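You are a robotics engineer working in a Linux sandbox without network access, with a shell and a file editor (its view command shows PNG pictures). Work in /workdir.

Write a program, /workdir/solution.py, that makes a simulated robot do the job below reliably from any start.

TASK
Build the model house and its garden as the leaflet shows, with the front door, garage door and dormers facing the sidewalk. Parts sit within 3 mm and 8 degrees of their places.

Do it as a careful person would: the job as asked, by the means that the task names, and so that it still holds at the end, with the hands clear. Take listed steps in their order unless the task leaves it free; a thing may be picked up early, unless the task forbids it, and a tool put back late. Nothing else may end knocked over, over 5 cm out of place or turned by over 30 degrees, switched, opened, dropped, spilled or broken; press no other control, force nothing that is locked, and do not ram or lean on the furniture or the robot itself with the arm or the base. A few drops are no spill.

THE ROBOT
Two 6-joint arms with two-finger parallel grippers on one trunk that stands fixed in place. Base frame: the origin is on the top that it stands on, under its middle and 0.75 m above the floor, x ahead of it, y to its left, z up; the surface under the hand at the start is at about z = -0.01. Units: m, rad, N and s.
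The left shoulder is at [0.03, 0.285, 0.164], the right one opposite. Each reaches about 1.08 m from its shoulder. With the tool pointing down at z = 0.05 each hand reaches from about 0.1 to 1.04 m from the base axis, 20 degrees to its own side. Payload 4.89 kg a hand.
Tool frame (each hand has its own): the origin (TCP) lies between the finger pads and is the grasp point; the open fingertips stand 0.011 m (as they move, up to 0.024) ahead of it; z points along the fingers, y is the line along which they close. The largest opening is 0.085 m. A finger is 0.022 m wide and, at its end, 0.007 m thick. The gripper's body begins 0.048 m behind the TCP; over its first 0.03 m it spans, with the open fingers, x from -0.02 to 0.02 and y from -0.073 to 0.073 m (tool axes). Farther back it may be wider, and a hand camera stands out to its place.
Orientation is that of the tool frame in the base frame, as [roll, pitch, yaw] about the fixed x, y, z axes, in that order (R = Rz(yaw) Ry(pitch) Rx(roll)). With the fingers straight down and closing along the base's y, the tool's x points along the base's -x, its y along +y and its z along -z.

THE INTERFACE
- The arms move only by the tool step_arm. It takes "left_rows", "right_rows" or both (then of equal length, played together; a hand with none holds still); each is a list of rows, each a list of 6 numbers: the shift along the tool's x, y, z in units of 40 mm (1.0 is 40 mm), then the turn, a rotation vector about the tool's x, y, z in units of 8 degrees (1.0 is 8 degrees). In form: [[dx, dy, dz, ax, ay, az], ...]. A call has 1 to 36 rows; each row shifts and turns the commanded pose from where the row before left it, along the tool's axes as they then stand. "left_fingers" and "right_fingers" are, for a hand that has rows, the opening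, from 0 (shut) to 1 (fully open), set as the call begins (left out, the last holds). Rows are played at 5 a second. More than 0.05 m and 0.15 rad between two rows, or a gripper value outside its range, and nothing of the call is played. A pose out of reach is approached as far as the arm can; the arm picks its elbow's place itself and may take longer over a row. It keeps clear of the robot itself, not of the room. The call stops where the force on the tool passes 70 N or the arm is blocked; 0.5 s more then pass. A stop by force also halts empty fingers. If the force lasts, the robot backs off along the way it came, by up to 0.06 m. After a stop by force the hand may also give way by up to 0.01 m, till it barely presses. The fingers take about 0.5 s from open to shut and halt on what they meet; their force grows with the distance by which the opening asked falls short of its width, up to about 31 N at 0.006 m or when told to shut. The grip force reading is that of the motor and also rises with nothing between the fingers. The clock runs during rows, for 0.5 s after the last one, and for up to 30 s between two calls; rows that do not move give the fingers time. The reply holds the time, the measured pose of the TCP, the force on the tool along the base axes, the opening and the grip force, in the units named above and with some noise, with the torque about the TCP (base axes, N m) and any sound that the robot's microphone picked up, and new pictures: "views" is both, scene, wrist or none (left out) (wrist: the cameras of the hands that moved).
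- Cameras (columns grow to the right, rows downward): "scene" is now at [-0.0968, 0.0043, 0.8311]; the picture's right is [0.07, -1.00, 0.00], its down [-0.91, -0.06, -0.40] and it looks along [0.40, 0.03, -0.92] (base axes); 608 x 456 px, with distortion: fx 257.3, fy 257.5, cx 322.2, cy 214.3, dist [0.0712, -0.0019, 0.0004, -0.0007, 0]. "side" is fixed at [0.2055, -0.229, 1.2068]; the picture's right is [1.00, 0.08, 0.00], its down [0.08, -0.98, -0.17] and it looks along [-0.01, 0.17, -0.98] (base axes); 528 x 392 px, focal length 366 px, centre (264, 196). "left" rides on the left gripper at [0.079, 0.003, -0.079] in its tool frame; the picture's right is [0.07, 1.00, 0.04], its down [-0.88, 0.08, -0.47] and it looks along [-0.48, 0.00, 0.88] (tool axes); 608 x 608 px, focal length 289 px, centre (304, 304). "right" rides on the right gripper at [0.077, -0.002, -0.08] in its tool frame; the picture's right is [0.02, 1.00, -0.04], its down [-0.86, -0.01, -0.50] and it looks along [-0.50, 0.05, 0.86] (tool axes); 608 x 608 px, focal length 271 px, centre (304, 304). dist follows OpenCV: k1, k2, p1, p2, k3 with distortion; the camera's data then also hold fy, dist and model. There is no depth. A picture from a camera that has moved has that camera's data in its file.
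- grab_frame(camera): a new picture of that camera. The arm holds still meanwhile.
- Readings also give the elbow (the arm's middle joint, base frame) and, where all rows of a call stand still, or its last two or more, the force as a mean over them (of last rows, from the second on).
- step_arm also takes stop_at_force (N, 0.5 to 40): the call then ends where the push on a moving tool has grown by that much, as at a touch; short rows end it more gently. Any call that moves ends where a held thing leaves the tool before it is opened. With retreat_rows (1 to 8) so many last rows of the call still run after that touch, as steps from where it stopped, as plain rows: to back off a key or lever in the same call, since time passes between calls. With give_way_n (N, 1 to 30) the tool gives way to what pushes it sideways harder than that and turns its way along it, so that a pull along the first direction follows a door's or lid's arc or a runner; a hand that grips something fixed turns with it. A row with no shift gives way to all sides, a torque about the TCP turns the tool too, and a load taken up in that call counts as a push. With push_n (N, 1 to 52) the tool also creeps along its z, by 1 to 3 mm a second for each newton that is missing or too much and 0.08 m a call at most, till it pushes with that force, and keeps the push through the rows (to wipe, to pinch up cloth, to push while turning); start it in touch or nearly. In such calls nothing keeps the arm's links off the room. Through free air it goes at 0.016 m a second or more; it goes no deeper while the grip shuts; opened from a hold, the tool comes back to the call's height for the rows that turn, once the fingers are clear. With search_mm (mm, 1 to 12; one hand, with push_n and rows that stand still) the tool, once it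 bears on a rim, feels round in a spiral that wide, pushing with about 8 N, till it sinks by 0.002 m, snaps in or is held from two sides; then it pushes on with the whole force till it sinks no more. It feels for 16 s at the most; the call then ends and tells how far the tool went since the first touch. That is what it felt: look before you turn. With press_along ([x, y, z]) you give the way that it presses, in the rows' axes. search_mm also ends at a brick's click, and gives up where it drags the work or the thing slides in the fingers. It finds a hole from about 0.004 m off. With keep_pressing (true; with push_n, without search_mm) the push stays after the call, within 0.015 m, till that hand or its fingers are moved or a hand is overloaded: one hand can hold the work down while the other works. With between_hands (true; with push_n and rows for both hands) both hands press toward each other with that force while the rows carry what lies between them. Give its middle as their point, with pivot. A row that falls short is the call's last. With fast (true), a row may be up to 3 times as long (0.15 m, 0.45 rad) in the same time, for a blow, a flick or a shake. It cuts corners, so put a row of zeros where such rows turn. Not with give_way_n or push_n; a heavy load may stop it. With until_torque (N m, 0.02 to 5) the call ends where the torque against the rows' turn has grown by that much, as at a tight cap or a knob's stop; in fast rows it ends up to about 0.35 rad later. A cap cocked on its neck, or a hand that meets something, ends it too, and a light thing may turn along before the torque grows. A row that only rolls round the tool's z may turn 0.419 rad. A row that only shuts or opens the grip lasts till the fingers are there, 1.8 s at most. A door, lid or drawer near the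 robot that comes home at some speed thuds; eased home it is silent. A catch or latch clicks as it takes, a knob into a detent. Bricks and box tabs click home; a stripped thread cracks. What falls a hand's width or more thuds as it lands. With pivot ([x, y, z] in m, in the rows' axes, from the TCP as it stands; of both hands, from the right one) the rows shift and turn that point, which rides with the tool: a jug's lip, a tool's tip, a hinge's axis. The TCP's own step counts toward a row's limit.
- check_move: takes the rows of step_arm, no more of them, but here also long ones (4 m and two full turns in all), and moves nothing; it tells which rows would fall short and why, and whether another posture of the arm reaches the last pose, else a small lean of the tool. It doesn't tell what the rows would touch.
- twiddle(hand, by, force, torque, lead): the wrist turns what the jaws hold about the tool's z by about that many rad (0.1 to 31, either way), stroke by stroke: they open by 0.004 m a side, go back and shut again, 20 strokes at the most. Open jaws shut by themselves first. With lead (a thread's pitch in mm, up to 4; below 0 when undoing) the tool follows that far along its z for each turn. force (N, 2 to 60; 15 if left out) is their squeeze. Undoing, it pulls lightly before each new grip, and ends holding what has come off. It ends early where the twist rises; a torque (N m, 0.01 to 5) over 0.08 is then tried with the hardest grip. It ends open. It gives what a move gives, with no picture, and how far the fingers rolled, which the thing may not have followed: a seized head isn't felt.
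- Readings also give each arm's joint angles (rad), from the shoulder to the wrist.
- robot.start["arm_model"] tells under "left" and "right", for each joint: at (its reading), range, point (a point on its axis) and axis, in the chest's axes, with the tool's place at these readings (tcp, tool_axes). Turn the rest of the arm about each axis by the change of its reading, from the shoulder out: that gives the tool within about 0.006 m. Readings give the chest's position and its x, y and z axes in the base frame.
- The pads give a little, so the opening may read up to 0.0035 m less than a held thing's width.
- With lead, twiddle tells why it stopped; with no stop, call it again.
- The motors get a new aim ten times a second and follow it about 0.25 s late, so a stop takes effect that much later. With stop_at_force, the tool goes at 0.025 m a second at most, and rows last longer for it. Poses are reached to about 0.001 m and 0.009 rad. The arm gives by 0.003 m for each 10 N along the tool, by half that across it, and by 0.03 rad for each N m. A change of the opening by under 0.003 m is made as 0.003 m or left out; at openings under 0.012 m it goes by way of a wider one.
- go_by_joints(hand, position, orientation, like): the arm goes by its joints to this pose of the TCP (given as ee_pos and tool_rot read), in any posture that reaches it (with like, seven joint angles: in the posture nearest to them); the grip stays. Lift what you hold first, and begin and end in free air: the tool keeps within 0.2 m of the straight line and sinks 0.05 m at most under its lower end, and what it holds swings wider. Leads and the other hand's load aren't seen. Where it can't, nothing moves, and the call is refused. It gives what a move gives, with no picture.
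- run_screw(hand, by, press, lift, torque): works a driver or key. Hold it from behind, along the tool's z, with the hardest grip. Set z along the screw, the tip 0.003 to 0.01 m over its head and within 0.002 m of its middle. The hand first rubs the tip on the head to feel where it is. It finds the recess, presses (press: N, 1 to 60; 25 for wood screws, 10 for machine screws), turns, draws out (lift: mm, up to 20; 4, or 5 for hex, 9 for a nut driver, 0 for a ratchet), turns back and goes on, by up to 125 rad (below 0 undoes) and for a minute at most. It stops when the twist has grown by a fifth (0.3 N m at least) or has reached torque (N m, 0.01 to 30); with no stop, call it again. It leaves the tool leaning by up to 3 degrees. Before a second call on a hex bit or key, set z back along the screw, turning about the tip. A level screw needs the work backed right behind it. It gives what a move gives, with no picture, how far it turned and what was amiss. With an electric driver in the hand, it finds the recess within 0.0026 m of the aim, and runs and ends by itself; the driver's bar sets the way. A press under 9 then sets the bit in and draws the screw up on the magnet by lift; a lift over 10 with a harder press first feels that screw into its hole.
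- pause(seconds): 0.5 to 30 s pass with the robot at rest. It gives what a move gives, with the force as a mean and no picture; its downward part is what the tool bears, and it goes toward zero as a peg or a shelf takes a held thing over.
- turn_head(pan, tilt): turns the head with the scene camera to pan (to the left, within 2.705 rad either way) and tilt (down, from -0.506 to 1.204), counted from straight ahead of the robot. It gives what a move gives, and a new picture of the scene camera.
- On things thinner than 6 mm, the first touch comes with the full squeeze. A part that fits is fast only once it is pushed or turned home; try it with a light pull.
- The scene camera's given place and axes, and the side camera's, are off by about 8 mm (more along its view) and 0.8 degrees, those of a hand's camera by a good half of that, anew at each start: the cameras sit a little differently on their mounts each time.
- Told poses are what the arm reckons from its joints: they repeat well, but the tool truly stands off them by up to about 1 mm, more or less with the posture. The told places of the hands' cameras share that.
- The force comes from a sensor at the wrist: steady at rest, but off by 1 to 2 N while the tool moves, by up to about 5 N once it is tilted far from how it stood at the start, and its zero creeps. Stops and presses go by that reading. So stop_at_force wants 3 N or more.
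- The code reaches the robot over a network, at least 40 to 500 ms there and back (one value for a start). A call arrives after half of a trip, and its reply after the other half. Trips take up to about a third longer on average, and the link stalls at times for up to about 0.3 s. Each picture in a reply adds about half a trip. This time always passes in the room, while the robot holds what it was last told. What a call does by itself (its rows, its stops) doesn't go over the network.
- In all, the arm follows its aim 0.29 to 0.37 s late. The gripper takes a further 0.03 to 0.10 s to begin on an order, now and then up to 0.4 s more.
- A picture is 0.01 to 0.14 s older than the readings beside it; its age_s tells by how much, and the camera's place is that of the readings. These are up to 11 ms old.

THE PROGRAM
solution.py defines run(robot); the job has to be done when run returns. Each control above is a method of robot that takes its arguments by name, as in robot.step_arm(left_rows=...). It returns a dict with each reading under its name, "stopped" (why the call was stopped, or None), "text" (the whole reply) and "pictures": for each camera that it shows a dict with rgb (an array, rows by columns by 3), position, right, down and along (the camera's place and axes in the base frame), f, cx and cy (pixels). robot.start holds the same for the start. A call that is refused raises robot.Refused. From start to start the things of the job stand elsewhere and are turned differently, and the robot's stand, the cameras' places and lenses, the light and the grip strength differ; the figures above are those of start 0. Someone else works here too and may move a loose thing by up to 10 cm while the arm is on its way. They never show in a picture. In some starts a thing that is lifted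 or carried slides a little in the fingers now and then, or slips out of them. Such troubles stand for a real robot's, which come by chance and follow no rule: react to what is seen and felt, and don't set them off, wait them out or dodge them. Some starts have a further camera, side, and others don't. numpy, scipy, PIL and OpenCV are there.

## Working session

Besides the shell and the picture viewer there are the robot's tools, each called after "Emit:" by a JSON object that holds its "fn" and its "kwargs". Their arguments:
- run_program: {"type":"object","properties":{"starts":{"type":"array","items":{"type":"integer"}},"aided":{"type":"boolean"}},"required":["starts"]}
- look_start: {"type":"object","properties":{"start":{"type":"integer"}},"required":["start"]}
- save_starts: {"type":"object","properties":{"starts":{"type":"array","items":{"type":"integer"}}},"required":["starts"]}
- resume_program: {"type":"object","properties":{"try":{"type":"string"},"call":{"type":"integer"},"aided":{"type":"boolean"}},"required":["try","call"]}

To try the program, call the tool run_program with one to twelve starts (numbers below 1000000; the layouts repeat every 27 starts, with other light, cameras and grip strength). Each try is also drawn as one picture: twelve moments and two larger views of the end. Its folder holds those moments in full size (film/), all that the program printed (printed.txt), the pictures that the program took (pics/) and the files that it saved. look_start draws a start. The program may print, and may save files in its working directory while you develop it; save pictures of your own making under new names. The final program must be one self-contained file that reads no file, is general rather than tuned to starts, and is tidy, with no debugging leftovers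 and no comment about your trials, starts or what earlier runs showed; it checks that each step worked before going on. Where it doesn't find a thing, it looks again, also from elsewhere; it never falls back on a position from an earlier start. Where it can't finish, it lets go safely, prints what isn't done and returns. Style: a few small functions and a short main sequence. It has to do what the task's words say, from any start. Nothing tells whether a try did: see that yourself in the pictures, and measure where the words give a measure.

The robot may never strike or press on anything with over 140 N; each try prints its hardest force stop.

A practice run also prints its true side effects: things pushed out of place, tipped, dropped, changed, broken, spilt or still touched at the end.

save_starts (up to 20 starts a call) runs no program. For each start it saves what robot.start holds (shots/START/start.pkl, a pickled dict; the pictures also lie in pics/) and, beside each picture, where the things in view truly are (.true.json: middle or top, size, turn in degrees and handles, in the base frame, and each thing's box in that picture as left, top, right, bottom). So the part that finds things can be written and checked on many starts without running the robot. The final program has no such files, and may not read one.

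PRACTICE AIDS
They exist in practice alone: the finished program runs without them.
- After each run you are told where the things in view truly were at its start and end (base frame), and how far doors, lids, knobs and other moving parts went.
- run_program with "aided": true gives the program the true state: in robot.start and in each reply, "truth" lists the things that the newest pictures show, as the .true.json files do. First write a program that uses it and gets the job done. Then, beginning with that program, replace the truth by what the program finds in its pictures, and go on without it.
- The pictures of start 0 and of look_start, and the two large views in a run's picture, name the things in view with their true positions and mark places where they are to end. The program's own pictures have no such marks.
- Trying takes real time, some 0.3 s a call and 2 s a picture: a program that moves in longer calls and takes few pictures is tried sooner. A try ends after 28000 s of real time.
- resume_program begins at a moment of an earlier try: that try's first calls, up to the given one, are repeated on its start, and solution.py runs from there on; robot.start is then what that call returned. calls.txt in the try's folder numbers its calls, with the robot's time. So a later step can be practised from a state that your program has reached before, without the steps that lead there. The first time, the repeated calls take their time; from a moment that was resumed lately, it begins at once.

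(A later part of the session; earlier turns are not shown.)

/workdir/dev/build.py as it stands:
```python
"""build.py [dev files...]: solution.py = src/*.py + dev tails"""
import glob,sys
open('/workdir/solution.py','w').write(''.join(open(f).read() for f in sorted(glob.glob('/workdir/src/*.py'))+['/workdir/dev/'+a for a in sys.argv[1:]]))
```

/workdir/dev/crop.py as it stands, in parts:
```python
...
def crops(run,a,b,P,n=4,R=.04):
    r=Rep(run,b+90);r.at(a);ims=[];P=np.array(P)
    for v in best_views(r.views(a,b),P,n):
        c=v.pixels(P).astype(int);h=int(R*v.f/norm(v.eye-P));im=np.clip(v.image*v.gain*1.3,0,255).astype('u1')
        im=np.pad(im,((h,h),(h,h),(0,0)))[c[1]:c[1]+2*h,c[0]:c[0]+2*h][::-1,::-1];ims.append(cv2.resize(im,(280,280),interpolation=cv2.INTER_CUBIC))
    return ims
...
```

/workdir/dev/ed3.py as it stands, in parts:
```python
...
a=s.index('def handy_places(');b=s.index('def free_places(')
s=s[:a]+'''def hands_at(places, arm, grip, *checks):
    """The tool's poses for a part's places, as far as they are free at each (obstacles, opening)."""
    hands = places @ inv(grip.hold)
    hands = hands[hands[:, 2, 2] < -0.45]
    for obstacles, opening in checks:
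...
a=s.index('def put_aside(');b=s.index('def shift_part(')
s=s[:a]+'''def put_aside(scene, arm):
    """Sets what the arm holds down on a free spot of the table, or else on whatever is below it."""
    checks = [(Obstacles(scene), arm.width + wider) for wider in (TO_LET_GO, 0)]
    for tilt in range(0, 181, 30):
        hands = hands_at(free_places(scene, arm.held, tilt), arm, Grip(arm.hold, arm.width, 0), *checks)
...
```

```bash
cd /workdir/dev; sed -n 745,800p ../runs/028_start239/log.txt | grep -v grab_frame | cut -c1-200; echo; sed -n 672,740p ../runs/028_start242/log.txt | grep -v grab_frame| cut -c1-200
```

```text
[240] FAULT HEDGE 8 25 [ 0.1773 -0.0461  0.1052]
[240]   #497 left 10 t 1352.0 [0.1777, -0.0461, 0.1048] F [0.0, -0.5, 0.2] w 0.0148  
[240]   #498 left 4 t 1353.6 [0.1738, -0.0049, 0.1045] F [-0.3, -0.2, -0.3] w 0.0189  
[240] SETBACK harness slip
[241]   #499 left 10 t 1358.1 [0.1996, -0.0215, 0.1656] F [0.0, -0.1, -0.6] w 0.0847  
[242]   #501 left 6 t 1360.8 [0.2304, -0.1033, 0.1653] F [-0.1, 0.3, -0.4] w 0.0847  
[242]   #503 left 6 t 1363.4 [0.3102, -0.061, 0.1651] F [-0.4, -0.6, -0.3] w 0.0847  
[242]   #505 left 7 t 1366.1 [0.282, 0.0638, 0.1659] F [0.1, -0.9, -0.3] w 0.0847  
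[243]   #507 left 6 t 1368.8 [0.2861, 0.1503, 0.1661] F [0.2, -0.5, -0.3] w 0.0847  
[243]   #509 left 11 t 1372.3 [0.2509, -0.0666, 0.175] F [-0.5, 0.4, 0.9] w 0.0847  
[243] again ROUND_TREE False 0.9068183194136509 [-0.016  -0.0458  0.    ] [ 0.      0.     -0.0227]
[243] again GARAGE_ROOF True 0.7988941443566899 [0.6741 0.2028 0.    ] [ 0.      0.     -0.1566]
[244] again PORCH_ROOF True 0.6970471496883746 [ 0.1156 -0.0204  0.    ] [0.     0.     0.0717]
[250] found HEDGE 0.8059146930507156 inf [183.2072 -72.443   -0.0575] [-0.0072  0.9998  0.0204]
[250] again ROUND_TREE False 0.9068183194136509 [-0.016  -0.0458  0.    ] [ 0.      0.     -0.0227]
[251] again HEDGE False 0.8063436042991966 [ 0.0108  0.0002 -0.0055] [-0.     -0.     -0.0129]
[251] again GARAGE_ROOF True 0.7988941443566899 [0.6741 0.2028 0.    ] [ 0.      0.     -0.1566]
[251] again PORCH_ROOF True 0.6970471496883746 [ 0.1156 -0.0204  0.    ] [0.     0.     0.0717]
[251] ===== hedge
[252]   #511 left 17 t 1385.8 [0.1843, -0.0535, 0.0473] F [0.4, -0.1, -1.8] w 0.0699  
[252] hover 0.842474398520174 [ 0.1977 -0.3585  0.    ]
[252]   #513 left 13 t 1389.6 [0.1849, -0.0543, 0.0201] F [0.0, 0.2, -2.4] w 0.0696 stopped in row 13 (left hand): the force on the tool changed by as much as was asked; the commanded pose now lies on
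[252]   #514 left 7 t 1391.8 [0.1858, -0.0532, 0.0465] F [0.7, -0.1, -2.7] w 0.0699  
[252] SETBACK stopped in row 13 (left hand): the force on the tool changed by as much as was asked; the commanded pose now lies on the row's line, as far along as the tool got
[253]   #515 left 15 t 1397.4 [0.1279, -0.015, 0.1666] F [0.3, 0.1, -0.4] w 0.0847  
[254]   #517 left 6 t 1399.9 [0.1957, -0.0639, 0.1652] F [-0.3, 0.0, -0.7] w 0.0847  
[254]   #519 left 7 t 1402.7 [0.1674, 0.0595, 0.166] F [0.1, -0.3, -0.7] w 0.0847  
[254]   #521 left 6 t 1405.2 [0.136, 0.1434, 0.1661] F [-0.1, -0.2, -0.2] w 0.0847  
[254]   #523 left 10 t 1408.5 [0.1212, -0.0941, 0.1652] F [0.6, 0.0, -0.2] w 0.0847  
[254] again HEDGE False 0.8256245933532274 [ 0.0336 -0.0019 -0.1035] [ 0.     -0.     -0.0361]
[254] STRUCK HEDGE
[255] again PORCH_ROOF True 0.7217316477539704 [ 0.1268 -0.2336  0.    ] [0.     0.     0.0137]
[260] found HEDGE 0.8512892826276421 inf [183.2027 -72.6349   0.1613] [0. 1. 0.]
[260] again HEDGE False 0.8493134809723475 [-0.0004  0.     -0.0081] [-0.     -0.     -0.0072]
[260] again PORCH_ROOF True 0.7217316477539704 [ 0.1268 -0.2336  0.    ] [0.     0.     0.0137]
[260] ===== hedge
[261]   #525 left 36 t 1424.7 [0.206, 0.889, 0.3367] F [0.3, 0.0, 0.5] w 0.0847  
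[261]   #526 left 16 t 1429.6 [-0.3098, 0.7267, 0.3517] F [0.0, 0.3, 0.2] w 0.0847  
[262]   #527 right 36 t 1438.4 [0.377, -0.1743, 0.3327] F [2.3, -1.6, -0.5] w 0.0703  
[262]   #528 right 17 t 1442.6 [0.1863, -0.0543, 0.0478] F [1.9, -1.7, -0.5] w 0.0703  
[262] hover 0.899123813081812 [0.1407 0.5294 0.    ]
[262]   #530 right 13 t 1446.4 [0.1845, -0.0533, 0.0172] F [-0.1, -1.1, 1.3] w 0.0699  
[262]   #531 right 5 t 1448.7 [0.1855, -0.0532, 0.0175] F [2.2, -1.9, -0.5] w 0.0588  

[354]   #464 left 7 t 1403.7 [0.4204, 0.2632, 0.1671] F [0.1, -0.1, -0.1] w 0.0851  
[354]   #466 left 7 t 1406.2 [0.4485, 0.1727, 0.1668] F [0.6, -0.2, -0.3] w 0.0851  
[354]   #468 left 8 t 1408.9 [0.3257, 0.0808, 0.1677] F [0.5, -0.5, 0.0] w 0.0851  
[355] again MAIN_ROOF False 0.022921206752434763 [-0.3401 -4.0322  6.6022] [12.332  -0.6255  3.8444]
[355] STRUCK MAIN_ROOF
[367] found MAIN_ROOF 0.7109279193284384 317.9565661903618 [275.3408 188.3664  16.9198] [-0.0025  0.0036  1.    ]
[368] again MAIN_ROOF False 0.6956273066688792 [-0.0017  0.0007 -0.    ] [ 0.      0.     -0.0021]
[368] ===== main roof
[371] SHIFT MAIN_ROOF 0 0 0.012 left 4.506239282231601
[372]   #470 left 15 t 1430.1 [0.3576, 0.1864, 0.0511] F [0.5, -0.6, 0.4] w 0.068  
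[372] hover 0.7475735717395726 [0.3168 0.0862 0.    ]
[372]   #472 left 12 t 1433.6 [0.3581, 0.1875, 0.025] F [1.1, -0.5, 0.5] w 0.068 stopped in row 12 (left hand): the force on the tool changed by as much as was asked; the commanded pose now lies on th
[372]   #473 left 7 t 1435.8 [0.3572, 0.1867, 0.0501] F [0.1, -0.7, -0.2] w 0.068  
[372] SETBACK stopped in row 12 (left hand): the force on the tool changed by as much as was asked; the commanded pose now lies on the row's line, as far along as the tool got
[373]   #474 left 3 t 1438.3 [0.3573, 0.1866, 0.0547] F [0.2, -0.1, 0.1] w 0.068  
[373]   #475 left 12 t 1441.7 [0.3756, 0.1675, 0.1669] F [0.2, -0.3, 0.0] w 0.0851  
[373]   #477 left 7 t 1444.2 [0.3436, 0.2588, 0.1677] F [0.2, -0.1, 0.2] w 0.0851  
[373]   #479 left 7 t 1446.8 [0.4615, 0.2562, 0.1671] F [-0.5, -0.7, 0.5] w 0.0851  
[374]   #481 left 9 t 1449.6 [0.4764, 0.2008, 0.1671] F [0.1, 0.1, -0.3] w 0.0851  
[374]   #483 left 8 t 1452.4 [0.3613, 0.1198, 0.1677] F [-0.2, -0.4, -0.1] w 0.0851  
[374] again MAIN_ROOF False 0.7247321043963528 [-0.117  -0.0072 -0.0003] [ 0.     -0.      0.0935]
[374] STRUCK MAIN_ROOF
[386] found MAIN_ROOF 0.7394690244429464 278.317626943979 [275.281  188.3744  17.0548] [-0.0041 -0.0012  1.    ]
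[386] again MAIN_ROOF False 0.7299486463208319 [0.0094 0.0107 0.0001] [ 0.      0.     -0.0094]
[386] ===== main roof
[390] SHIFT MAIN_ROOF 0 0 0.012 left 4.506239282231601
[390]   #485 left 35 t 1477.2 [0.3571, 0.1864, 0.0519] F [0.1, -0.3, 0.1] w 0.068  
[391] hover 0.7774140964021332 [ 0.5265 -0.0534  0.    ]
[391]   #487 left 13 t 1481.0 [0.3592, 0.1875, 0.0232] F [0.5, -0.2, 0.4] w 0.068 stopped in row 13 (left hand): the force on the tool changed by as much as was asked; the commanded pose now lies on t
[391]   #488 left 7 t 1483.2 [0.3568, 0.1869, 0.0486] F [0.1, 0.0, 0.3] w 0.068  
[391] SETBACK stopped in row 13 (left hand): the force on the tool changed by as much as was asked; the commanded pose now lies on the row's line, as far along as the tool got
[392]   #489 left 3 t 1485.7 [0.3567, 0.1869, 0.0543] F [-0.1, -0.1, 0.0] w 0.068  
[392]   #490 left 10 t 1488.7 [0.4024, 0.1807, 0.1549] F [0.1, -0.2, 0.0] w 0.0851  
[392]   #492 left 7 t 1491.2 [0.3515, 0.1797, 0.1727] F [0.2, -0.2, -0.1] w 0.0851  
[392]   #494 left 8 t 1494.0 [0.3149, 0.2048, 0.1669] F [0.1, -0.6, 0.0] w 0.0851  
[393]   #496 left 6 t 1496.5 [0.2389, 0.2532, 0.1672] F [-0.3, -0.2, -0.4] w 0.0851  
[393]   #498 left 7 t 1499.0 [0.2679, 0.1407, 0.1669] F [-0.2, -0.1, -0.2] w 0.0851  
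[393]   #500 left 7 t 1501.7 [0.3832, 0.0851, 0.1681] F [-0.4, -0.2, -0.6] w 0.0851  
[393] again MAIN_ROOF False 0.7112835621870651 [ 0.2866 -0.0558  0.0011] [ 0.     -0.     -0.0406]
[394] STRUCK MAIN_ROOF
[409] found MAIN_ROOF 0.7283828973801183 264.69388811202 [275.4948 188.3133  16.961 ] [0. 0. 1.]
[410] again MAIN_ROOF False 0.7125708208680563 [-0.      0.0084  0.    ] [ 0.     0.    -0.014]
[410] again UPPER_FLOOR True 0.7093825505464457 [ 0.4911 -0.2935  0.    ] [ 0.      0.     -0.1153]
[410] ===== main roof
[414] SHIFT MAIN_ROOF 0 0 0.012 left 5.16958845669279
[414]   #502 left 36 t 1531.0 [0.361, 0.1867, 0.0655] F [0.1, -0.6, 0.4] w 0.068  
[414]   #503 left 1 t 1532.0 [0.361, 0.1867, 0.0654] F [-0.1, -0.6, 0.4] w 0.068  
[414] hover 0.7499551583627353 [0.1538 0.2857 0.    ]
[414]   #505 left 16 t 1536.3 [0.3607, 0.1875, 0.0211] F [0.2, -0.2, 0.6] w 0.068  
[414]   #506 left 5 t 1538.4 [0.3604, 0.1875, 0.0213] F [-0.6, -0.4, 0.9] w 0.0631  
```

```bash
cd /workdir/dev; python3 build.py t_log.py; rm -rf /tmp/src_029; cp -r ../src /tmp/src_029; cd ..; python3 -c "import solution"; df -h . | tail -1; du -sh runs; free -m
```

```text
/dev/vda        252G   20G   62G  24% /
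18G	runs
               total        used        free      shared  buff/cache   available
Mem:            3984         432        3437          13         369        3552
Swap:              0           0           0
```

Emit:
{"fn": "run_program", "kwargs": {"starts": [243,244,245,246,247,248,249,250]}}

```text
start 243: the program ran to its end; ended at 1272 s after 457 calls; force stops 0; side effects: none; picture: runs/029_start243/film.png
truly, at the start (base frame, m): brick ground floor middle [0.048, 0.241, 0.015], turned 140.0 degrees; upper floor middle [0.521, 0.295, 0.01], turned 49.0 degrees; main roof middle [0.247, 0.306, 0.009], turned 90.0 degrees; dormer middle [0.465, -0.126, 0.007], turned -26.0 degrees; dormer middle [0.222, -0.229, 0.007], turned -176.0 degrees; chimney middle [0.16, -0.129, 0.01], turned 148.0 degrees; brick garage middle [0.522, 0.446, 0.012], turned 66.0 degrees; garage roof middle [0.252, 0.517, 0.004], turned -107.0 degrees; porch deck middle [0.221, -0.288, -0.003], turned -108.0 degrees; porch roof middle [0.257, -0.441, 0.001], turned 174.0 degrees; porch column middle [0.35, -0.48, 0.012], turned -49.0 degrees; porch column middle [0.383, -0.402, 0.012], turned 7.0 degrees; round model tree middle [0.361, -0.2, 0.024], turned -34.0 degrees; round model tree middle [0.562, -0.245, 0.024], turned -119.0 degrees; model cypress middle [0.299, -0.181, 0.036], turned 148.0 degrees; model hedge middle [0.585, -0.332, 0.002], turned 39.0 degrees
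truly, at the end (base frame, m): brick ground floor middle [0.347, 0.044, 0.034], turned -89.0 degrees; upper floor middle [0.347, 0.044, 0.072], turned -89.0 degrees; main roof middle [0.347, 0.044, 0.104], turned -89.0 degrees; dormer middle [0.331, 0.079, 0.107], turned -88.0 degrees; dormer middle [0.332, 0.008, 0.107], turned -88.0 degrees; chimney middle [0.354, -0.022, 0.124], turned -179.0 degrees; brick garage middle [0.345, -0.069, 0.031], turned -88.0 degrees; garage roof middle [0.345, -0.069, 0.059], turned 91.0 degrees; porch deck middle [0.301, 0.058, 0.012], turned -89.0 degrees; porch roof middle [0.301, 0.058, 0.057], turned -88.0 degrees; porch column middle [0.301, 0.038, 0.031], turned 1.0 degrees; porch column middle [0.3, 0.078, 0.031], turned 1.0 degrees; round model tree middle [0.279, 0.14, 0.031], turned -34.0 degrees; round model tree middle [0.264, -0.125, 0.031], turned -153.0 degrees; model cypress middle [0.373, 0.157, 0.042], turned -124.0 degrees; model hedge middle [0.242, 0.002, 0.015], turned 92.0 degrees

start 244: the program ran to its end; ended at 1330 s after 442 calls; force stops 0; side effects: none; picture: runs/029_start244/film.png
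truly, at the start (base frame, m): brick ground floor middle [0.162, 0.259, 0.021], turned -70.0 degrees; upper floor middle [0.3, 0.295, 0.017], turned -61.0 degrees; main roof middle [0.381, 0.336, 0.016], turned -64.0 degrees; dormer middle [0.389, -0.209, 0.014], turned 47.0 degrees; dormer middle [0.285, -0.28, 0.014], turned 134.0 degrees; chimney middle [0.354, -0.268, 0.016], turned 123.0 degrees; brick garage middle [0.3, 0.536, 0.018], turned 148.0 degrees; garage roof middle [0.263, 0.431, 0.011], turned -23.0 degrees; porch deck middle [0.434, -0.499, 0.005], turned 72.0 degrees; porch roof middle [0.632, -0.258, 0.008], turned 166.0 degrees; porch column middle [0.316, -0.213, 0.018], turned 116.0 degrees; porch column middle [0.381, -0.17, 0.018], turned -154.0 degrees; round model tree middle [0.442, -0.263, 0.03], turned 143.0 degrees; round model tree middle [0.504, -0.481, 0.03], turned 23.0 degrees; model cypress middle [0.571, -0.242, 0.041], turned 8.0 degrees; model hedge middle [0.244, -0.414, 0.009], turned 12.0 degrees
truly, at the end (base frame, m): brick ground floor middle [0.353, 0.047, 0.039], turned -79.0 degrees; upper floor middle [0.353, 0.047, 0.074], turned -79.0 degrees; main roof middle [0.352, 0.047, 0.105], turned -79.0 degrees; dormer middle [0.332, 0.077, 0.107], turned 100.0 degrees; dormer middle [0.345, 0.011, 0.107], turned -79.0 degrees; chimney middle [0.37, -0.012, 0.123], turned 101.0 degrees; brick garage middle [0.368, -0.057, 0.036], turned -79.0 degrees; garage roof middle [0.368, -0.057, 0.062], turned -79.0 degrees; porch deck middle [0.308, 0.054, 0.018], turned -79.0 degrees; porch roof middle [0.308, 0.053, 0.06], turned -79.0 degrees; porch column middle [0.312, 0.035, 0.036], turned 101.0 degrees; porch column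 middle [0.304, 0.072, 0.036], turned -169.0 degrees; round model tree middle [0.274, 0.125, 0.036], turned 168.0 degrees; round model tree middle [0.303, -0.121, 0.036], turned 68.0 degrees; model cypress middle [0.358, 0.156, 0.046], turned 114.0 degrees; model hedge middle [0.262, -0.008, 0.021], turned 101.0 degrees

start 245: the program ran to its end; ended at 1321 s after 470 calls; force stops 0; side effects: none; picture: runs/029_start245/film.png
truly, at the start (base frame, m): brick ground floor middle [0.291, 0.33, 0.016], turned -77.0 degrees; upper floor middle [0.123, 0.19, 0.012], turned 154.0 degrees; main roof middle [0.546, 0.45, 0.011], turned -175.0 degrees; dormer middle [0.325, -0.282, 0.009], turned 67.0 degrees; dormer middle [0.334, -0.173, 0.009], turned 58.0 degrees; chimney middle [0.401, -0.38, 0.012], turned -144.0 degrees; brick garage middle [0.411, 0.419, 0.013], turned -95.0 degrees; garage roof middle [0.325, -0.367, 0.007], turned 29.0 degrees; porch deck middle [0.654, -0.219, 0.0], turned 28.0 degrees; porch roof middle [0.455, 0.35, 0.004], turned 179.0 degrees; porch column middle [0.311, -0.205, 0.013], turned -39.0 degrees; porch column middle [0.579, -0.26, 0.013], turned 23.0 degrees; round model tree middle [0.422, -0.321, 0.024], turned -173.0 degrees; round model tree middle [0.641, -0.284, 0.024], turned 45.0 degrees; model cypress middle [0.47, 0.004, 0.034], turned -72.0 degrees; model hedge middle [0.154, -0.316, 0.004], turned 141.0 degrees
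truly, at the end (base frame, m): brick ground floor middle [0.355, 0.053, 0.033], turned -84.0 degrees; upper floor middle [0.355, 0.052, 0.066], turned 96.0 degrees; main roof middle [0.355, 0.053, 0.095], turned -84.0 degrees; dormer middle [0.345, 0.02, 0.097], turned -84.0 degrees; dormer middle [0.338, 0.082, 0.097], turned 96.0 degrees; chimney middle [0.366, -0.004, 0.112], turned -84.0 degrees; brick garage middle [0.36, -0.046, 0.03], turned -84.0 degrees; garage roof middle [0.36, -0.046, 0.055], turned 96.0 degrees; porch deck middle [0.313, 0.062, 0.013], turned -84.0 degrees; porch roof middle [0.313, 0.063, 0.053], turned 96.0 degrees; porch column middle [0.311, 0.08, 0.03], turned -84.0 degrees; porch column middle [0.315, 0.045, 0.03], turned 6.0 degrees; round model tree middle [0.288, 0.133, 0.03], turned -143.0 degrees; round model tree middle [0.294, -0.101, 0.03], turned 88.0 degrees; model cypress middle [0.37, 0.155, 0.04], turned -117.0 degrees; model hedge middle [0.265, 0.009, 0.016], turned -84.0 degrees

start 246: the program ran to its end; ended at 1269 s after 455 calls; force stops 0; side effects: none; picture: runs/029_start246/film.png
truly, at the start (base frame, m): brick ground floor middle [0.258, 0.233, 0.014], turned -82.0 degrees; upper floor middle [0.409, 0.194, 0.01], turned 50.0 degrees; main roof middle [0.646, 0.217, 0.009], turned -57.0 degrees; dormer middle [0.183, -0.251, 0.007], turned -84.0 degrees; dormer middle [0.286, -0.346, 0.007], turned -105.0 degrees; chimney middle [0.492, -0.175, 0.009], turned -160.0 degrees; brick garage middle [0.533, 0.33, 0.011], turned -111.0 degrees; garage roof middle [0.439, 0.407, 0.004], turned 69.0 degrees; porch deck middle [0.094, -0.106, -0.002], turned -125.0 degrees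; porch roof middle [0.414, -0.549, 0.001], turned -36.0 degrees; porch column middle [0.355, -0.34, 0.011], turned 24.0 degrees; porch column middle [0.321, -0.435, 0.011], turned 99.0 degrees; round model tree middle [0.156, -0.326, 0.022], turned -57.0 degrees; round model tree middle [0.092, -0.294, 0.022], turned -172.0 degrees; model cypress middle [0.165, -0.192, 0.033], turned 164.0 degrees; model hedge middle [0.594, -0.451, 0.002], turned 120.0 degrees
truly, at the end (base frame, m): brick ground floor middle [0.369, -0.029, 0.031], turned -99.0 degrees; upper floor middle [0.369, -0.029, 0.066], turned -99.0 degrees; main roof middle [0.368, -0.029, 0.096], turned -99.0 degrees; dormer middle [0.36, 0.006, 0.097], turned -99.0 degrees; dormer middle [0.349, -0.059, 0.097], turned 81.0 degrees; chimney middle [0.364, -0.088, 0.113], turned 171.0 degrees; brick garage middle [0.348, -0.13, 0.028], turned -99.0 degrees; garage roof middle [0.348, -0.13, 0.054], turned 81.0 degrees; porch deck middle [0.33, -0.009, 0.011], turned -99.0 degrees; porch roof middle [0.33, -0.008, 0.052], turned 81.0 degrees; porch column middle [0.332, 0.01, 0.028], turned -9.0 degrees; porch column middle [0.327, -0.027, 0.028], turned 81.0 degrees; round model tree middle [0.323, 0.068, 0.028], turned 7.0 degrees; round model tree middle [0.267, -0.167, 0.028], turned -150.0 degrees; model cypress middle [0.411, 0.069, 0.039], turned 143.0 degrees; model hedge middle [0.268, -0.05, 0.014], turned -98.0 degrees

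start 247: the program ran to its end; ended at 2274 s after 734 calls; force stops 0; side effects: none; picture: runs/029_start247/film.png
truly, at the start (base frame, m): brick ground floor middle [0.266, 0.403, 0.022], turned 84.0 degrees; upper floor middle [0.527, 0.362, 0.019], turned 165.0 degrees; main roof middle [0.087, 0.274, 0.018], turned 14.0 degrees; dormer middle [0.223, -0.264, 0.016], turned 130.0 degrees; dormer middle [0.301, -0.186, 0.016], turned 19.0 degrees; chimney middle [0.319, -0.257, 0.018], turned -76.0 degrees; brick garage middle [0.318, -0.32, 0.02], turned -162.0 degrees; garage roof middle [0.056, -0.202, 0.013], turned 103.0 degrees; porch deck middle [0.118, -0.128, 0.006], turned -149.0 degrees; porch roof middle [0.16, -0.282, 0.01], turned -25.0 degrees; porch column middle [0.173, -0.055, 0.02], turned 67.0 degrees; porch column middle [0.593, -0.298, 0.02], turned -33.0 degrees; round model tree middle [0.385, 0.425, 0.031], turned -140.0 degrees; round model tree middle [0.461, -0.249, 0.031], turned -137.0 degrees; model cypress middle [0.467, -0.33, 0.042], turned -141.0 degrees; model hedge middle [0.581, 0.533, 0.01], turned 121.0 degrees
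truly, at the end (base frame, m): brick ground floor middle [0.346, 0.098, 0.04], turned -96.0 degrees; upper floor middle [0.346, 0.098, 0.075], turned 84.0 degrees; main roof middle [0.346, 0.098, 0.106], turned -95.0 degrees; dormer middle [0.335, 0.133, 0.108], turned -96.0 degrees; dormer middle [0.329, 0.066, 0.108], turned 84.0 degrees; chimney middle [0.346, 0.037, 0.124], turned -5.0 degrees; brick garage middle [0.332, -0.006, 0.037], turned -96.0 degrees; garage roof middle [0.332, -0.006, 0.064], turned -95.0 degrees; porch deck middle [0.305, 0.116, 0.02], turned -95.0 degrees; porch roof middle [0.306, 0.116, 0.062], turned 85.0 degrees; porch column middle [0.307, 0.135, 0.037], turned 85.0 degrees; porch column middle [0.304, 0.098, 0.037], turned -6.0 degrees; round model tree middle [0.294, 0.194, 0.037], turned 169.0 degrees; round model tree middle [0.25, -0.048, 0.037], turned -104.0 degrees; model cypress middle [0.383, 0.199, 0.048], turned -30.0 degrees; model hedge middle [0.244, 0.071, 0.023], turned 84.0 degrees
Setback: a part slipped out of the fingers
Setback: a part slipped out of the fingers
Setback: a part isn't in its place

start 248: the program ran to its end; ended at 1258 s after 478 calls; force stops 0; side effects: none; picture: runs/029_start248/film.png
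truly, at the start (base frame, m): brick ground floor middle [0.51, 0.233, 0.021], turned -93.0 degrees; upper floor middle [0.361, 0.161, 0.017], turned -90.0 degrees; main roof middle [0.103, 0.242, 0.016], turned -50.0 degrees; dormer middle [0.117, -0.239, 0.014], turned 145.0 degrees; dormer middle [0.309, -0.307, 0.014], turned -78.0 degrees; chimney middle [0.353, -0.37, 0.017], turned 172.0 degrees; brick garage middle [0.545, -0.565, 0.018], turned 17.0 degrees; garage roof middle [0.401, 0.299, 0.011], turned 22.0 degrees; porch deck middle [0.559, -0.39, 0.005], turned 61.0 degrees; porch roof middle [0.485, 0.389, 0.008], turned -169.0 degrees; porch column middle [0.387, -0.334, 0.018], turned -67.0 degrees; porch column middle [0.268, -0.339, 0.018], turned -16.0 degrees; round model tree middle [0.464, -0.214, 0.03], turned 17.0 degrees; round model tree middle [0.592, -0.499, 0.03], turned 20.0 degrees; model cypress middle [0.205, -0.538, 0.041], turned -70.0 degrees; model hedge middle [0.167, -0.164, 0.009], turned -51.0 degrees
truly, at the end (base frame, m): brick ground floor middle [0.352, -0.088, 0.039], turned -92.0 degrees; upper floor middle [0.351, -0.088, 0.075], turned -92.0 degrees; main roof middle [0.351, -0.088, 0.106], turned -92.0 degrees; dormer middle [0.336, -0.121, 0.108], turned -92.0 degrees; dormer middle [0.337, -0.054, 0.108], turned 89.0 degrees; chimney middle [0.355, -0.15, 0.125], turned 178.0 degrees; brick garage middle [0.344, -0.195, 0.036], turned -91.0 degrees; garage roof middle [0.344, -0.195, 0.063], turned 89.0 degrees; porch deck middle [0.309, -0.073, 0.019], turned 89.0 degrees; porch roof middle [0.309, -0.072, 0.061], turned 89.0 degrees; porch column middle [0.308, -0.092, 0.036], turned -91.0 degrees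; porch column middle [0.309, -0.054, 0.036], turned -1.0 degrees; round model tree middle [0.291, 0.006, 0.036], turned 28.0 degrees; round model tree middle [0.265, -0.244, 0.036], turned 59.0 degrees; model cypress middle [0.381, 0.018, 0.047], turned 59.0 degrees; model hedge middle [0.25, -0.123, 0.022], turned -91.0 degrees
Setback: a part is no longer where it was

start 249: the program ran to its end; ended at 1499 s after 579 calls; force stops 0; side effects: none; picture: runs/029_start249/film.png
truly, at the start (base frame, m): brick ground floor middle [0.237, 0.396, 0.013], turned 107.0 degrees; upper floor middle [0.287, 0.23, 0.009], turned 174.0 degrees; main roof middle [0.484, 0.318, 0.008], turned 166.0 degrees; dormer middle [0.312, -0.266, 0.006], turned -76.0 degrees; dormer middle [0.362, -0.289, 0.006], turned -162.0 degrees; chimney middle [0.511, -0.363, 0.008], turned -72.0 degrees; brick garage middle [0.28, -0.332, 0.01], turned 144.0 degrees; garage roof middle [0.15, -0.158, 0.003], turned -76.0 degrees; porch deck middle [0.494, -0.079, -0.003], turned -118.0 degrees; porch roof middle [0.445, 0.502, 0.001], turned -103.0 degrees; porch column middle [0.071, -0.2, 0.01], turned 101.0 degrees; porch column middle [0.356, -0.209, 0.01], turned -126.0 degrees; round model tree middle [0.296, -0.219, 0.021], turned -117.0 degrees; round model tree middle [0.324, 0.499, 0.021], turned -50.0 degrees; model cypress middle [0.397, -0.494, 0.031], turned 160.0 degrees; model hedge middle [0.368, -0.413, 0.001], turned -169.0 degrees
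truly, at the end (base frame, m): brick ground floor middle [0.359, 0.037, 0.029], turned -94.0 degrees; upper floor middle [0.358, 0.037, 0.063], turned 86.0 degrees; main roof middle [0.358, 0.037, 0.092], turned -94.0 degrees; dormer middle [0.347, 0.069, 0.093], turned 86.0 degrees; dormer middle [0.343, 0.006, 0.093], turned -94.0 degrees; chimney middle [0.359, -0.021, 0.109], turned -94.0 degrees; brick garage middle [0.347, -0.061, 0.027], turned -94.0 degrees; garage roof middle [0.347, -0.061, 0.052], turned -94.0 degrees; porch deck middle [0.319, 0.054, 0.01], turned -94.0 degrees; porch roof middle [0.32, 0.054, 0.05], turned 86.0 degrees; porch column middle [0.318, 0.037, 0.027], turned 176.0 degrees; porch column middle [0.321, 0.072, 0.027], turned 176.0 degrees; round model tree middle [0.307, 0.128, 0.027], turned -121.0 degrees; round model tree middle [0.271, -0.103, 0.027], turned -144.0 degrees; model cypress middle [0.391, 0.135, 0.037], turned 99.0 degrees; model hedge middle [0.263, 0.011, 0.013], turned -94.0 degrees
Setback: a part slipped out of the fingers

start 250: the program ran to its end; ended at 2595 s after 909 calls; force stops 0; side effects: none; picture: runs/029_start250/film.png
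truly, at the start (base frame, m): brick ground floor middle [0.434, 0.174, 0.016], turned 180.0 degrees; upper floor middle [0.597, 0.244, 0.012], turned 6.0 degrees; main roof middle [0.275, 0.237, 0.011], turned -102.0 degrees; dormer middle [0.287, -0.3, 0.009], turned -107.0 degrees; dormer middle [0.375, -0.31, 0.009], turned -69.0 degrees; chimney middle [0.448, -0.182, 0.012], turned 106.0 degrees; brick garage middle [0.479, 0.355, 0.013], turned 12.0 degrees; garage roof middle [0.335, 0.42, 0.007], turned 97.0 degrees; porch deck middle [0.565, -0.434, 0.0], turned -146.0 degrees; porch roof middle [0.08, -0.239, 0.004], turned 92.0 degrees; porch column middle [0.235, -0.566, 0.013], turned -39.0 degrees; porch column middle [0.162, -0.145, 0.013], turned 87.0 degrees; round model tree middle [0.218, -0.292, 0.025], turned -60.0 degrees; round model tree middle [0.21, -0.485, 0.025], turned 45.0 degrees; model cypress middle [0.15, -0.229, 0.036], turned -27.0 degrees; model hedge middle [0.135, -0.314, 0.004], turned -66.0 degrees
truly, at the end (base frame, m): brick ground floor middle [0.375, -0.075, 0.034], turned -100.0 degrees; upper floor middle [0.375, -0.075, 0.069], turned -100.0 degrees; main roof middle [0.375, -0.075, 0.099], turned -100.0 degrees; dormer middle [0.355, -0.105, 0.101], turned 79.0 degrees; dormer middle [0.367, -0.04, 0.101], turned 80.0 degrees; chimney middle [0.37, -0.135, 0.117], turned 80.0 degrees; brick garage middle [0.352, -0.176, 0.031], turned -100.0 degrees; garage roof middle [0.352, -0.176, 0.057], turned 80.0 degrees; porch deck middle [0.336, -0.053, 0.014], turned -100.0 degrees; porch roof middle [0.336, -0.053, 0.055], turned 80.0 degrees; porch column middle [0.332, -0.072, 0.031], turned 170.0 degrees;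 porch column middle [0.339, -0.035, 0.031], turned 170.0 degrees; round model tree middle [0.331, 0.025, 0.031], turned -31.0 degrees; round model tree middle [0.268, -0.212, 0.031], turned -138.0 degrees; model cypress middle [0.42, 0.022, 0.041], turned -39.0 degrees; model hedge middle [0.272, -0.093, 0.017], turned 79.0 degrees
Setback: the right column doesn't go in
Setback: the fence wasn't found
Setback: the fence wasn't found
```

```bash
cd /workdir/dev; python3 sm.py 029 | cut -c1-2500
```

```text
029_start243 |lcol 6.2 -1.1 |rcol 7.0 -0.4 |rrtre
029_start244 |rcol 8.1 0.3 |hed 2.6 0.1 |lrtre rel:ROUND0.37 |rrtre
029_start245 <closer FENCE 0.69> |gar 2.8 4.0 -0.2 |hed s(0,3d) s(1,-6d) 1.6 |lrtre rel:ROUND0.36 |rrtre
029_start246 |lcol 7.9 8.0 -0.2 |proo s(3,2d) |chi 15.8 0.2 |rdor 2.5 |hed 2.9 3.5 1.5 |rrtre
029_start247 |gar s(3,0d) 5.0 0.1 |groo <#191 !a part slipped out of the fingers> <found GARAGE_ROOF 0.73 up1.> |mroo s(10,8d) |ldor #356:'thud', 'stopp <#356 !a part slipped out of the fingers> <found DORMER 0.76 up0.> |ldor 22.6 22.6 22.9 23.1 21.9 23.1 22.2 22.3 3.2 |rdor <#413 SHIFT DORMER 0 0 0 left 1.1910567950681386> <#440 STRUCK DORMER> <found DORMER 0.71 up1.> |rrtre aga:GARAG0.22 <#561 STRUCK GARAGE_ROOF> <#561 !a part isn't in its place> <found GARAGE_ROOF 0.81 up0.930> aga:GARAG0.23 <#618 STRUCK GARAGE> <found GARAGE 0.88 up0.986> |groo
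029_start248 <closer COLUMN 0.71> |gar hov0.11 <#157 !a part is no longer where it was> aga:GARAG0.05 <#166 STRUCK GARAGE> <found GARAGE 0.82 up0.999> |gar s(6,-0d) |rdor 24.4 7.7 7.9 4.5 |hed 2.1 -0.4 |lrtre rel:ROUND0.33 |rrtre
029_start249 <closer FENCE 0.65> |gar s(6,-0d) |groo s(3,3d) |rcol 7.3 8.6 -0.5 |proo 1.8 1.8 1.9 1.7 |rdor 24.4 9.0 3.9 |hed s(-0,4d) s(1,4d) |fen <#412 !a part slipped out of the fingers> <found FENCE 0.77 up-0.19> |fen <#424 SHIFT FENCE 101 0 0 right 5.322292856787778> <#448 STRUCK FENCE> <found FENCE 0.73 up-0.19> |fen <#448 SHIFT FENCE 15 0 0 left 2.5177104310899057> <#473 STRUCK FENCE> <found FENCE 0.73 up1.> |fen 3.7 3.9 4.2 3.8 3.8 -0.3 |lrtre rel:ROUND0.30 |rrtre
029_start250 <closer PORCH_ROOF 0.68> <closer FENCE 0.45> <closer FENCE 0.00> |rcol s(-3,6d) 11.8 11.6 11.6 11.7 11.6 11.9 11.7 11.7 11.8 11.4 11.6 11.6 11.5 11.8 11.5 11.6 11.8 11.6 11.7 11.6 11.6 <#397 !the right column doesn't go in> <#428 STRUCK COLUMN> <found COLUMN 0.71 up1.> <closer FENCE 0.43> |rcol 8.4 -0.7 |chi 5.5 0.1 |ldor s(-2,-3d) 5.5 |rdor 26.8 s(-3,1d) 7.2 5.7 |hed s(1,3d) 3.0 0.5 |fen <#682 !the fence wasn't found> |fen <#780 !the fence wasn't found> <found FENCE 0.62 up1.> |rrtre
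```

View /workdir/runs/029_start250/film.png

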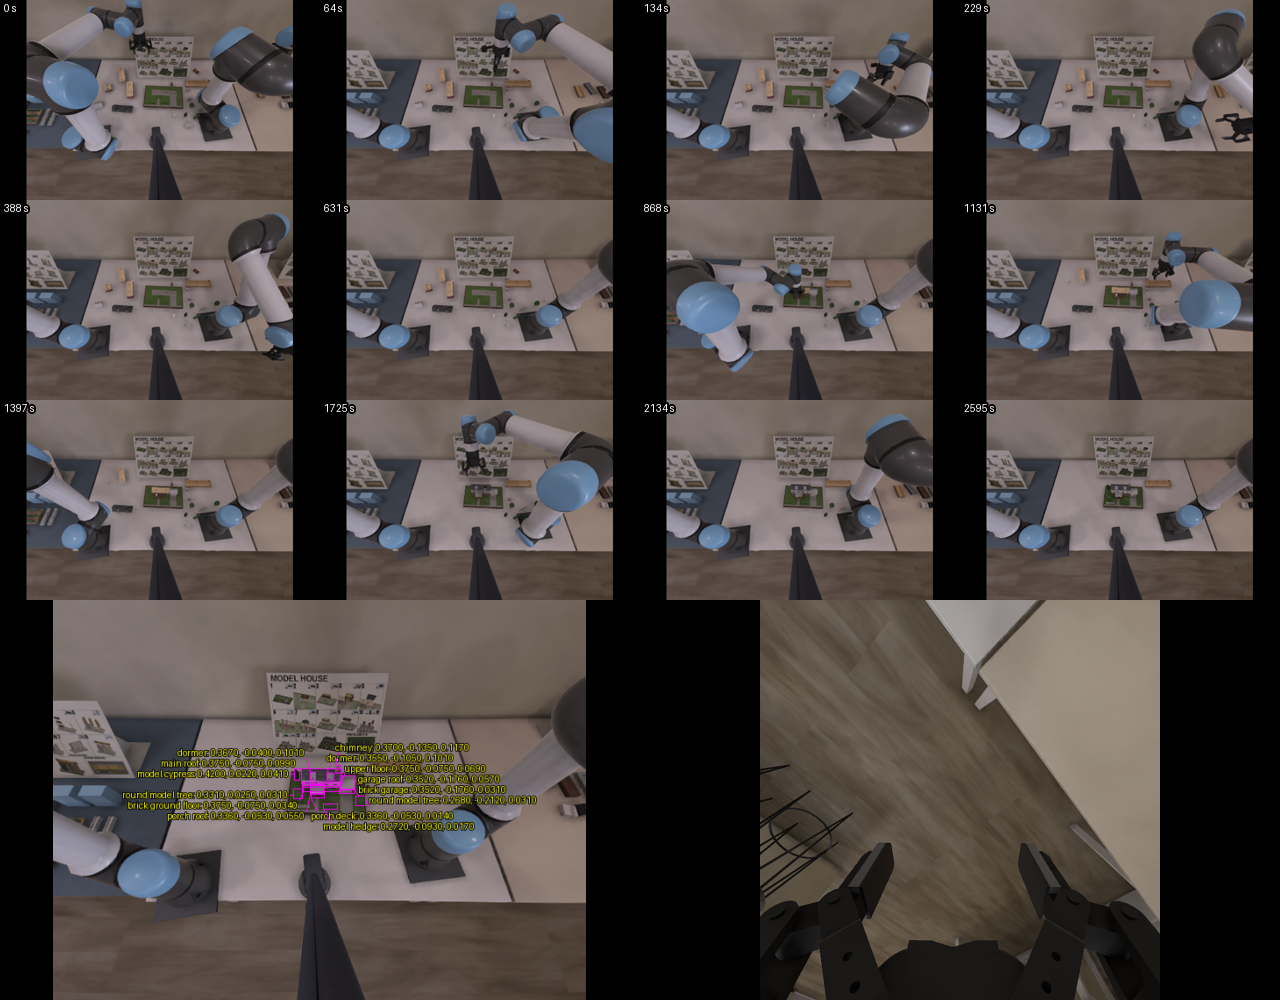

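```bash
cd /workdir/dev; grep -n -E "FENCE" ../runs/029_start250/log.txt | cut -c1-200; cat q31.py rep.py crop.py; grep -h "found FENCE" ../runs/02[0-9]*/log.txt | awk '{printf "%.2f ", $4}'
```

```text
261:[182] closer FENCE False 0.4470731822404313 [-13.4098   0.5685  -0.1617] [ 0.     -0.     -1.5411]
262:[182] closer FENCE False 0 [0. 0. 0.] [-0. -0.  0.]
717:[351] closer FENCE False 0.4316162150621173 [ 0.2718  5.1816 -0.2757] [ 0.8735 -1.6068 -3.0336]
1198:[558] found FENCE 0.6194989723217873 inf [ 193.2049 -383.6202    5.0635] [0. 0. 1.]
1202:[559] again FENCE False 0.6167110658602657 [0.0331 0.0349 0.    ] [ 0.      0.     -0.0028]
1232:[566] released FENCE True 0.7670006982748617 [-0.301  -0.7322  0.1439] [-0.0108  0.0035  0.4652]
1329:[582] again FENCE True 0.7789198706524083 [-0.1534  0.1908 -0.    ] [ 0.     -0.      0.0272]
"""replay take_stock on recorded views: RUN a b [names to strike]"""
from rep import *
def test(run,a,b,strike=(),survey=False):
    r=Rep(run,b+80)
    if survey: r.load(0)
    else: r.at(a)
    sc=r.scene;V=r.views(a,b) if not survey else [r.view(i) for i in r.pics if i<r.states[0]]
    if survey: sc.loose=[]
    for n,P in strike:
        sc.loose=[t for t in sc.loose if nm(t)!=n]
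    calls=[]
    def look_at(scene,spots,distance,times,views=()):
        if len(spots)==1: calls.append(1)
        return V
    core.look_at=look_at;out=[]
    core.say=lambda *a:out.append(' '.join(str(np.round(x,2)) if not isinstance(x,str) else x for x in a)) if not survey or a[2]<.62 or a[-1][2]<.99 else 0
    spots=sc.top if survey else sc.top[norm(sc.top[:,:2]-strike[0][1],axis=1)<.14]
    t=time.process_time();take_stock(sc,spots,.24);print(run,a,out,'missing',[nameof(s) for s in sc.missing()],'closer',len(calls),'%.0fs'%(time.process_time()-t),flush=True)
    return r
if __name__=='__main__':
    test('019_start213',402,420,[('HEDGE',(.37,-.43))])
    test('019_start213',456,480,[('HEDGE',(.26,-.03))])
    test('019_start213',521,532,[('HEDGE',(.31,.22))])
    test('019_start213',548,559,[('HEDGE',(.31,.22))])
    test('019_start190',462,480,[('X',(.285,-.28))])
    test('019_start196',284,300,[('X',(.15,-.14))])
    for s in (190,192,196): test('019_start%d'%s,1,130,survey=True)
"""replay of a recorded build"""
from rec import *
core.say=lambda *a:0;core.tell=lambda a,b,c=0:b;core.nm=nm=lambda t:nameof(t.shape)
class Rep(Rec):
    def __init__(s,run,limit=1500):
        super().__init__(run,limit);s.states=[i for i,c in enumerate(s.C) if c[0]=='state']
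        s.num={};n=0
        for i,c in enumerate(s.C):
            if c[0] not in('start','state'): n+=1;s.num[n]=i
    def load(s,k):
        i=s.states[k];d=s.C[i][1];sc=s.scene
        sc.fixed,sc.built,sc.loose=[[Thing(getattr(core,n),T) for n,T in g] for g in d['things']]
        sc.fixed=sc.trunk+sc.fixed[-2:]
        for t,n in zip(sc.built[1:],d.get('steps',[0])[1:]): t.step=[x for x in STEPS if x.name==n][0]
        sc.table,sc.scale,sc.top,sc.unknown=d['table'],d['scale'],d['top'],0
        for a,l,w in zip(sc.arms,d['lens'],d['white']): a.lens,a.white,a.slack,a.held=l,w,0,None
        sc.arms[0].frame=d.get('frame',np.eye(4))
        for t in sc.things(): t.score=1
        end=(s.states+[1e9])[k%len(s.states)+1]
        j=i
        while 'left_ee_pos' not in s.C[j][2]: j-=1
        for a in sc.arms: a.read(s.C[j][2])
        return d,[p for p in s.pics if i<p<end]
    def at(s,n):
        """load the last state before call n"""
        return s.load(max([0]+[k for k,i in enumerate(s.states) if i<s.num[n]]))
    def views(s,a,b): return [s.view(i) for i in s.pics if s.num[a]<=i<=s.num[b]]
    def path(s,n):
        i=s.num[n];kw=s.C[i][1];h='left' if 'left_rows' in kw else 'right';a=s.A[h];j=i-1
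        while 'left_ee_pos' not in s.C[j][2]: j-=1
        for b in s.A.values(): b.read(s.C[j][2])
        P=[a.T]
        for r in np.array(kw[h+'_rows']): P.append(P[-1]@pose(r[:3]*.04,turn(r[3:]*8*DEG)))
        a.read(s.C[i][2]);return a,np.array(P)
"""crop(run,a,b,point): crops round a point from the closest pictures"""
from rep import *
from util import sheet
def crops(run,a,b,P,n=4,R=.04):
    r=Rep(run,b+90);r.at(a);ims=[];P=np.array(P)
    for v in best_views(r.views(a,b),P,n):
        c=v.pixels(P).astype(int);h=int(R*v.f/norm(v.eye-P));im=np.clip(v.image*v.gain*1.3,0,255).astype('u1')
        im=np.pad(im,((h,h),(h,h),(0,0)))[c[1]:c[1]+2*h,c[0]:c[0]+2*h][::-1,::-1];ims.append(cv2.resize(im,(280,280),interpolation=cv2.INTER_CUBIC))
    return ims
def series(run,ns,P,R=.06):
    r=Rep(run,max(ns)+90);r.at(min(ns));ims=[];P=np.array(P)
    for n in ns:
        v=r.views(n,n+3)[0];c=v.pixels(P).astype(int);h=int(R*v.f/norm(v.eye-P));im=np.clip(v.image*v.gain*1.3,0,255).astype('u1');c=np.clip(c,0,607)
        im=np.pad(im,((h,h),(h,h),(0,0)))[c[1]:c[1]+2*h,c[0]:c[0]+2*h][::-1,::-1];im=cv2.resize(im,(280,280),interpolation=cv2.INTER_CUBIC);cv2.putText(im,str(n),(5,20),0,.7,(255,255,0),2);ims.append(im)
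    return ims
0.77 0.62 0.70 0.68 0.62 0.63 0.60 0.61 0.78 0.70 0.80 0.77 0.67 0.75 0.65 0.65 0.65 0.76 0.72 0.74 0.71 0.65 0.70 0.65 0.67 0.67 0.61 0.63 0.78 0.72 0.69 0.70 0.69 0.62 0.65 0.77 0.73 0.73 0.62 
```

```bash
cd /workdir/dev; sed -n 240,264p ../runs/029_start250/log.txt | cut -c1-150; grep -n "=====" ../runs/029_start250/log.txt | head -1; cat > q36.py <<'EOF'
from crop import *
P=np.array((.1932,-.3836,.005))
ims=crops('029_start250',1,240,P,8,.07)+crops('029_start250',682,780,P,4,.07)
cv2.imwrite('../view/a.png',np.vstack([np.hstack(ims[i:i+4]) for i in (0,4,8)])[...,::-1])
EOF
python3 q36.py
```

```text
[137] again DECK False 0.8018404965224643 [0.1135 0.1092 0.    ] [ 0.      0.     -0.2064]
[137] again DORMER False 0.6775504012288568 [-0.0617  0.2787  0.    ] [ 0.     0.    -0.335]
[138] again RACK False 0.7350712814314664 [-0.0478  0.1475  0.    ] [0.     0.     0.1525]
[138] again DORMER False 0.6232613660062142 [-0.0792 -0.0058  0.    ] [0.     0.     0.6575]
[138] again HEDGE False 0.7548731239445324 [-0.0842 -0.0711 -0.    ] [ 0.     0.    -0.205]
[138] again PORCH_ROOF False 0.7238600810766586 [ 0.049  -0.0718  0.    ] [ 0.      0.     -0.2219]
[177]   #206 left 34 t 563.0 [-0.3088, 0.7275, 0.3536] F [-0.4, -1.0, 0.2] w 0.0853  
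[177]   #207 right 36 t 571.5 [0.2313, -0.3336, 0.2523] F [0.9, -1.1, -0.3] w 0.0853  
[177]   #208 right 5 t 573.4 [0.2315, -0.3337, 0.1624] F [1.1, -1.0, 0.2] w 0.0853  
[177]   #209 grab_frame {'camera': 'right'}
[178]   #210 right 23 t 579.5 [0.2529, -0.3817, 0.1674] F [0.1, -0.7, 0.2] w 0.0853  
[178]   #211 grab_frame {'camera': 'right'}
[178]   #212 right 36 t 588.3 [-0.3096, -0.7287, 0.3517] F [0.6, -1.4, 1.0] w 0.0853  
[178]   #213 right 1 t 589.3 [-0.3096, -0.7287, 0.3516] F [0.8, -1.1, 1.0] w 0.0853  
[180]   #214 left 36 t 598.8 [0.4196, 0.3524, 0.3043] F [0.0, 1.2, 0.6] w 0.0853  
[180]   #215 left 26 t 604.9 [0.2129, -0.3825, 0.1817] F [-1.8, -1.7, -0.4] w 0.0853  
[180]   #216 grab_frame {'camera': 'left'}
[180]   #217 left 7 t 607.6 [0.2643, -0.3735, 0.1657] F [-2.9, -2.9, -0.8] w 0.0853  
[180]   #218 grab_frame {'camera': 'left'}
[180]   #219 left 11 t 611.2 [0.2049, -0.3713, 0.1813] F [-0.8, -0.4, -0.6] w 0.0853  
[180]   #220 grab_frame {'camera': 'left'}
[182] closer FENCE False 0.4470731822404313 [-13.4098   0.5685  -0.1617] [ 0.     -0.     -1.5411]
[182] closer FENCE False 0 [0. 0. 0.] [-0. -0.  0.]
[182] ===== porch deck
[183]   #221 left 36 t 622.5 [0.6765, 0.6473, 0.3353] F [-0.1, -0.4, 0.7] w 0.0853  
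263:[182] ===== porch deck
```

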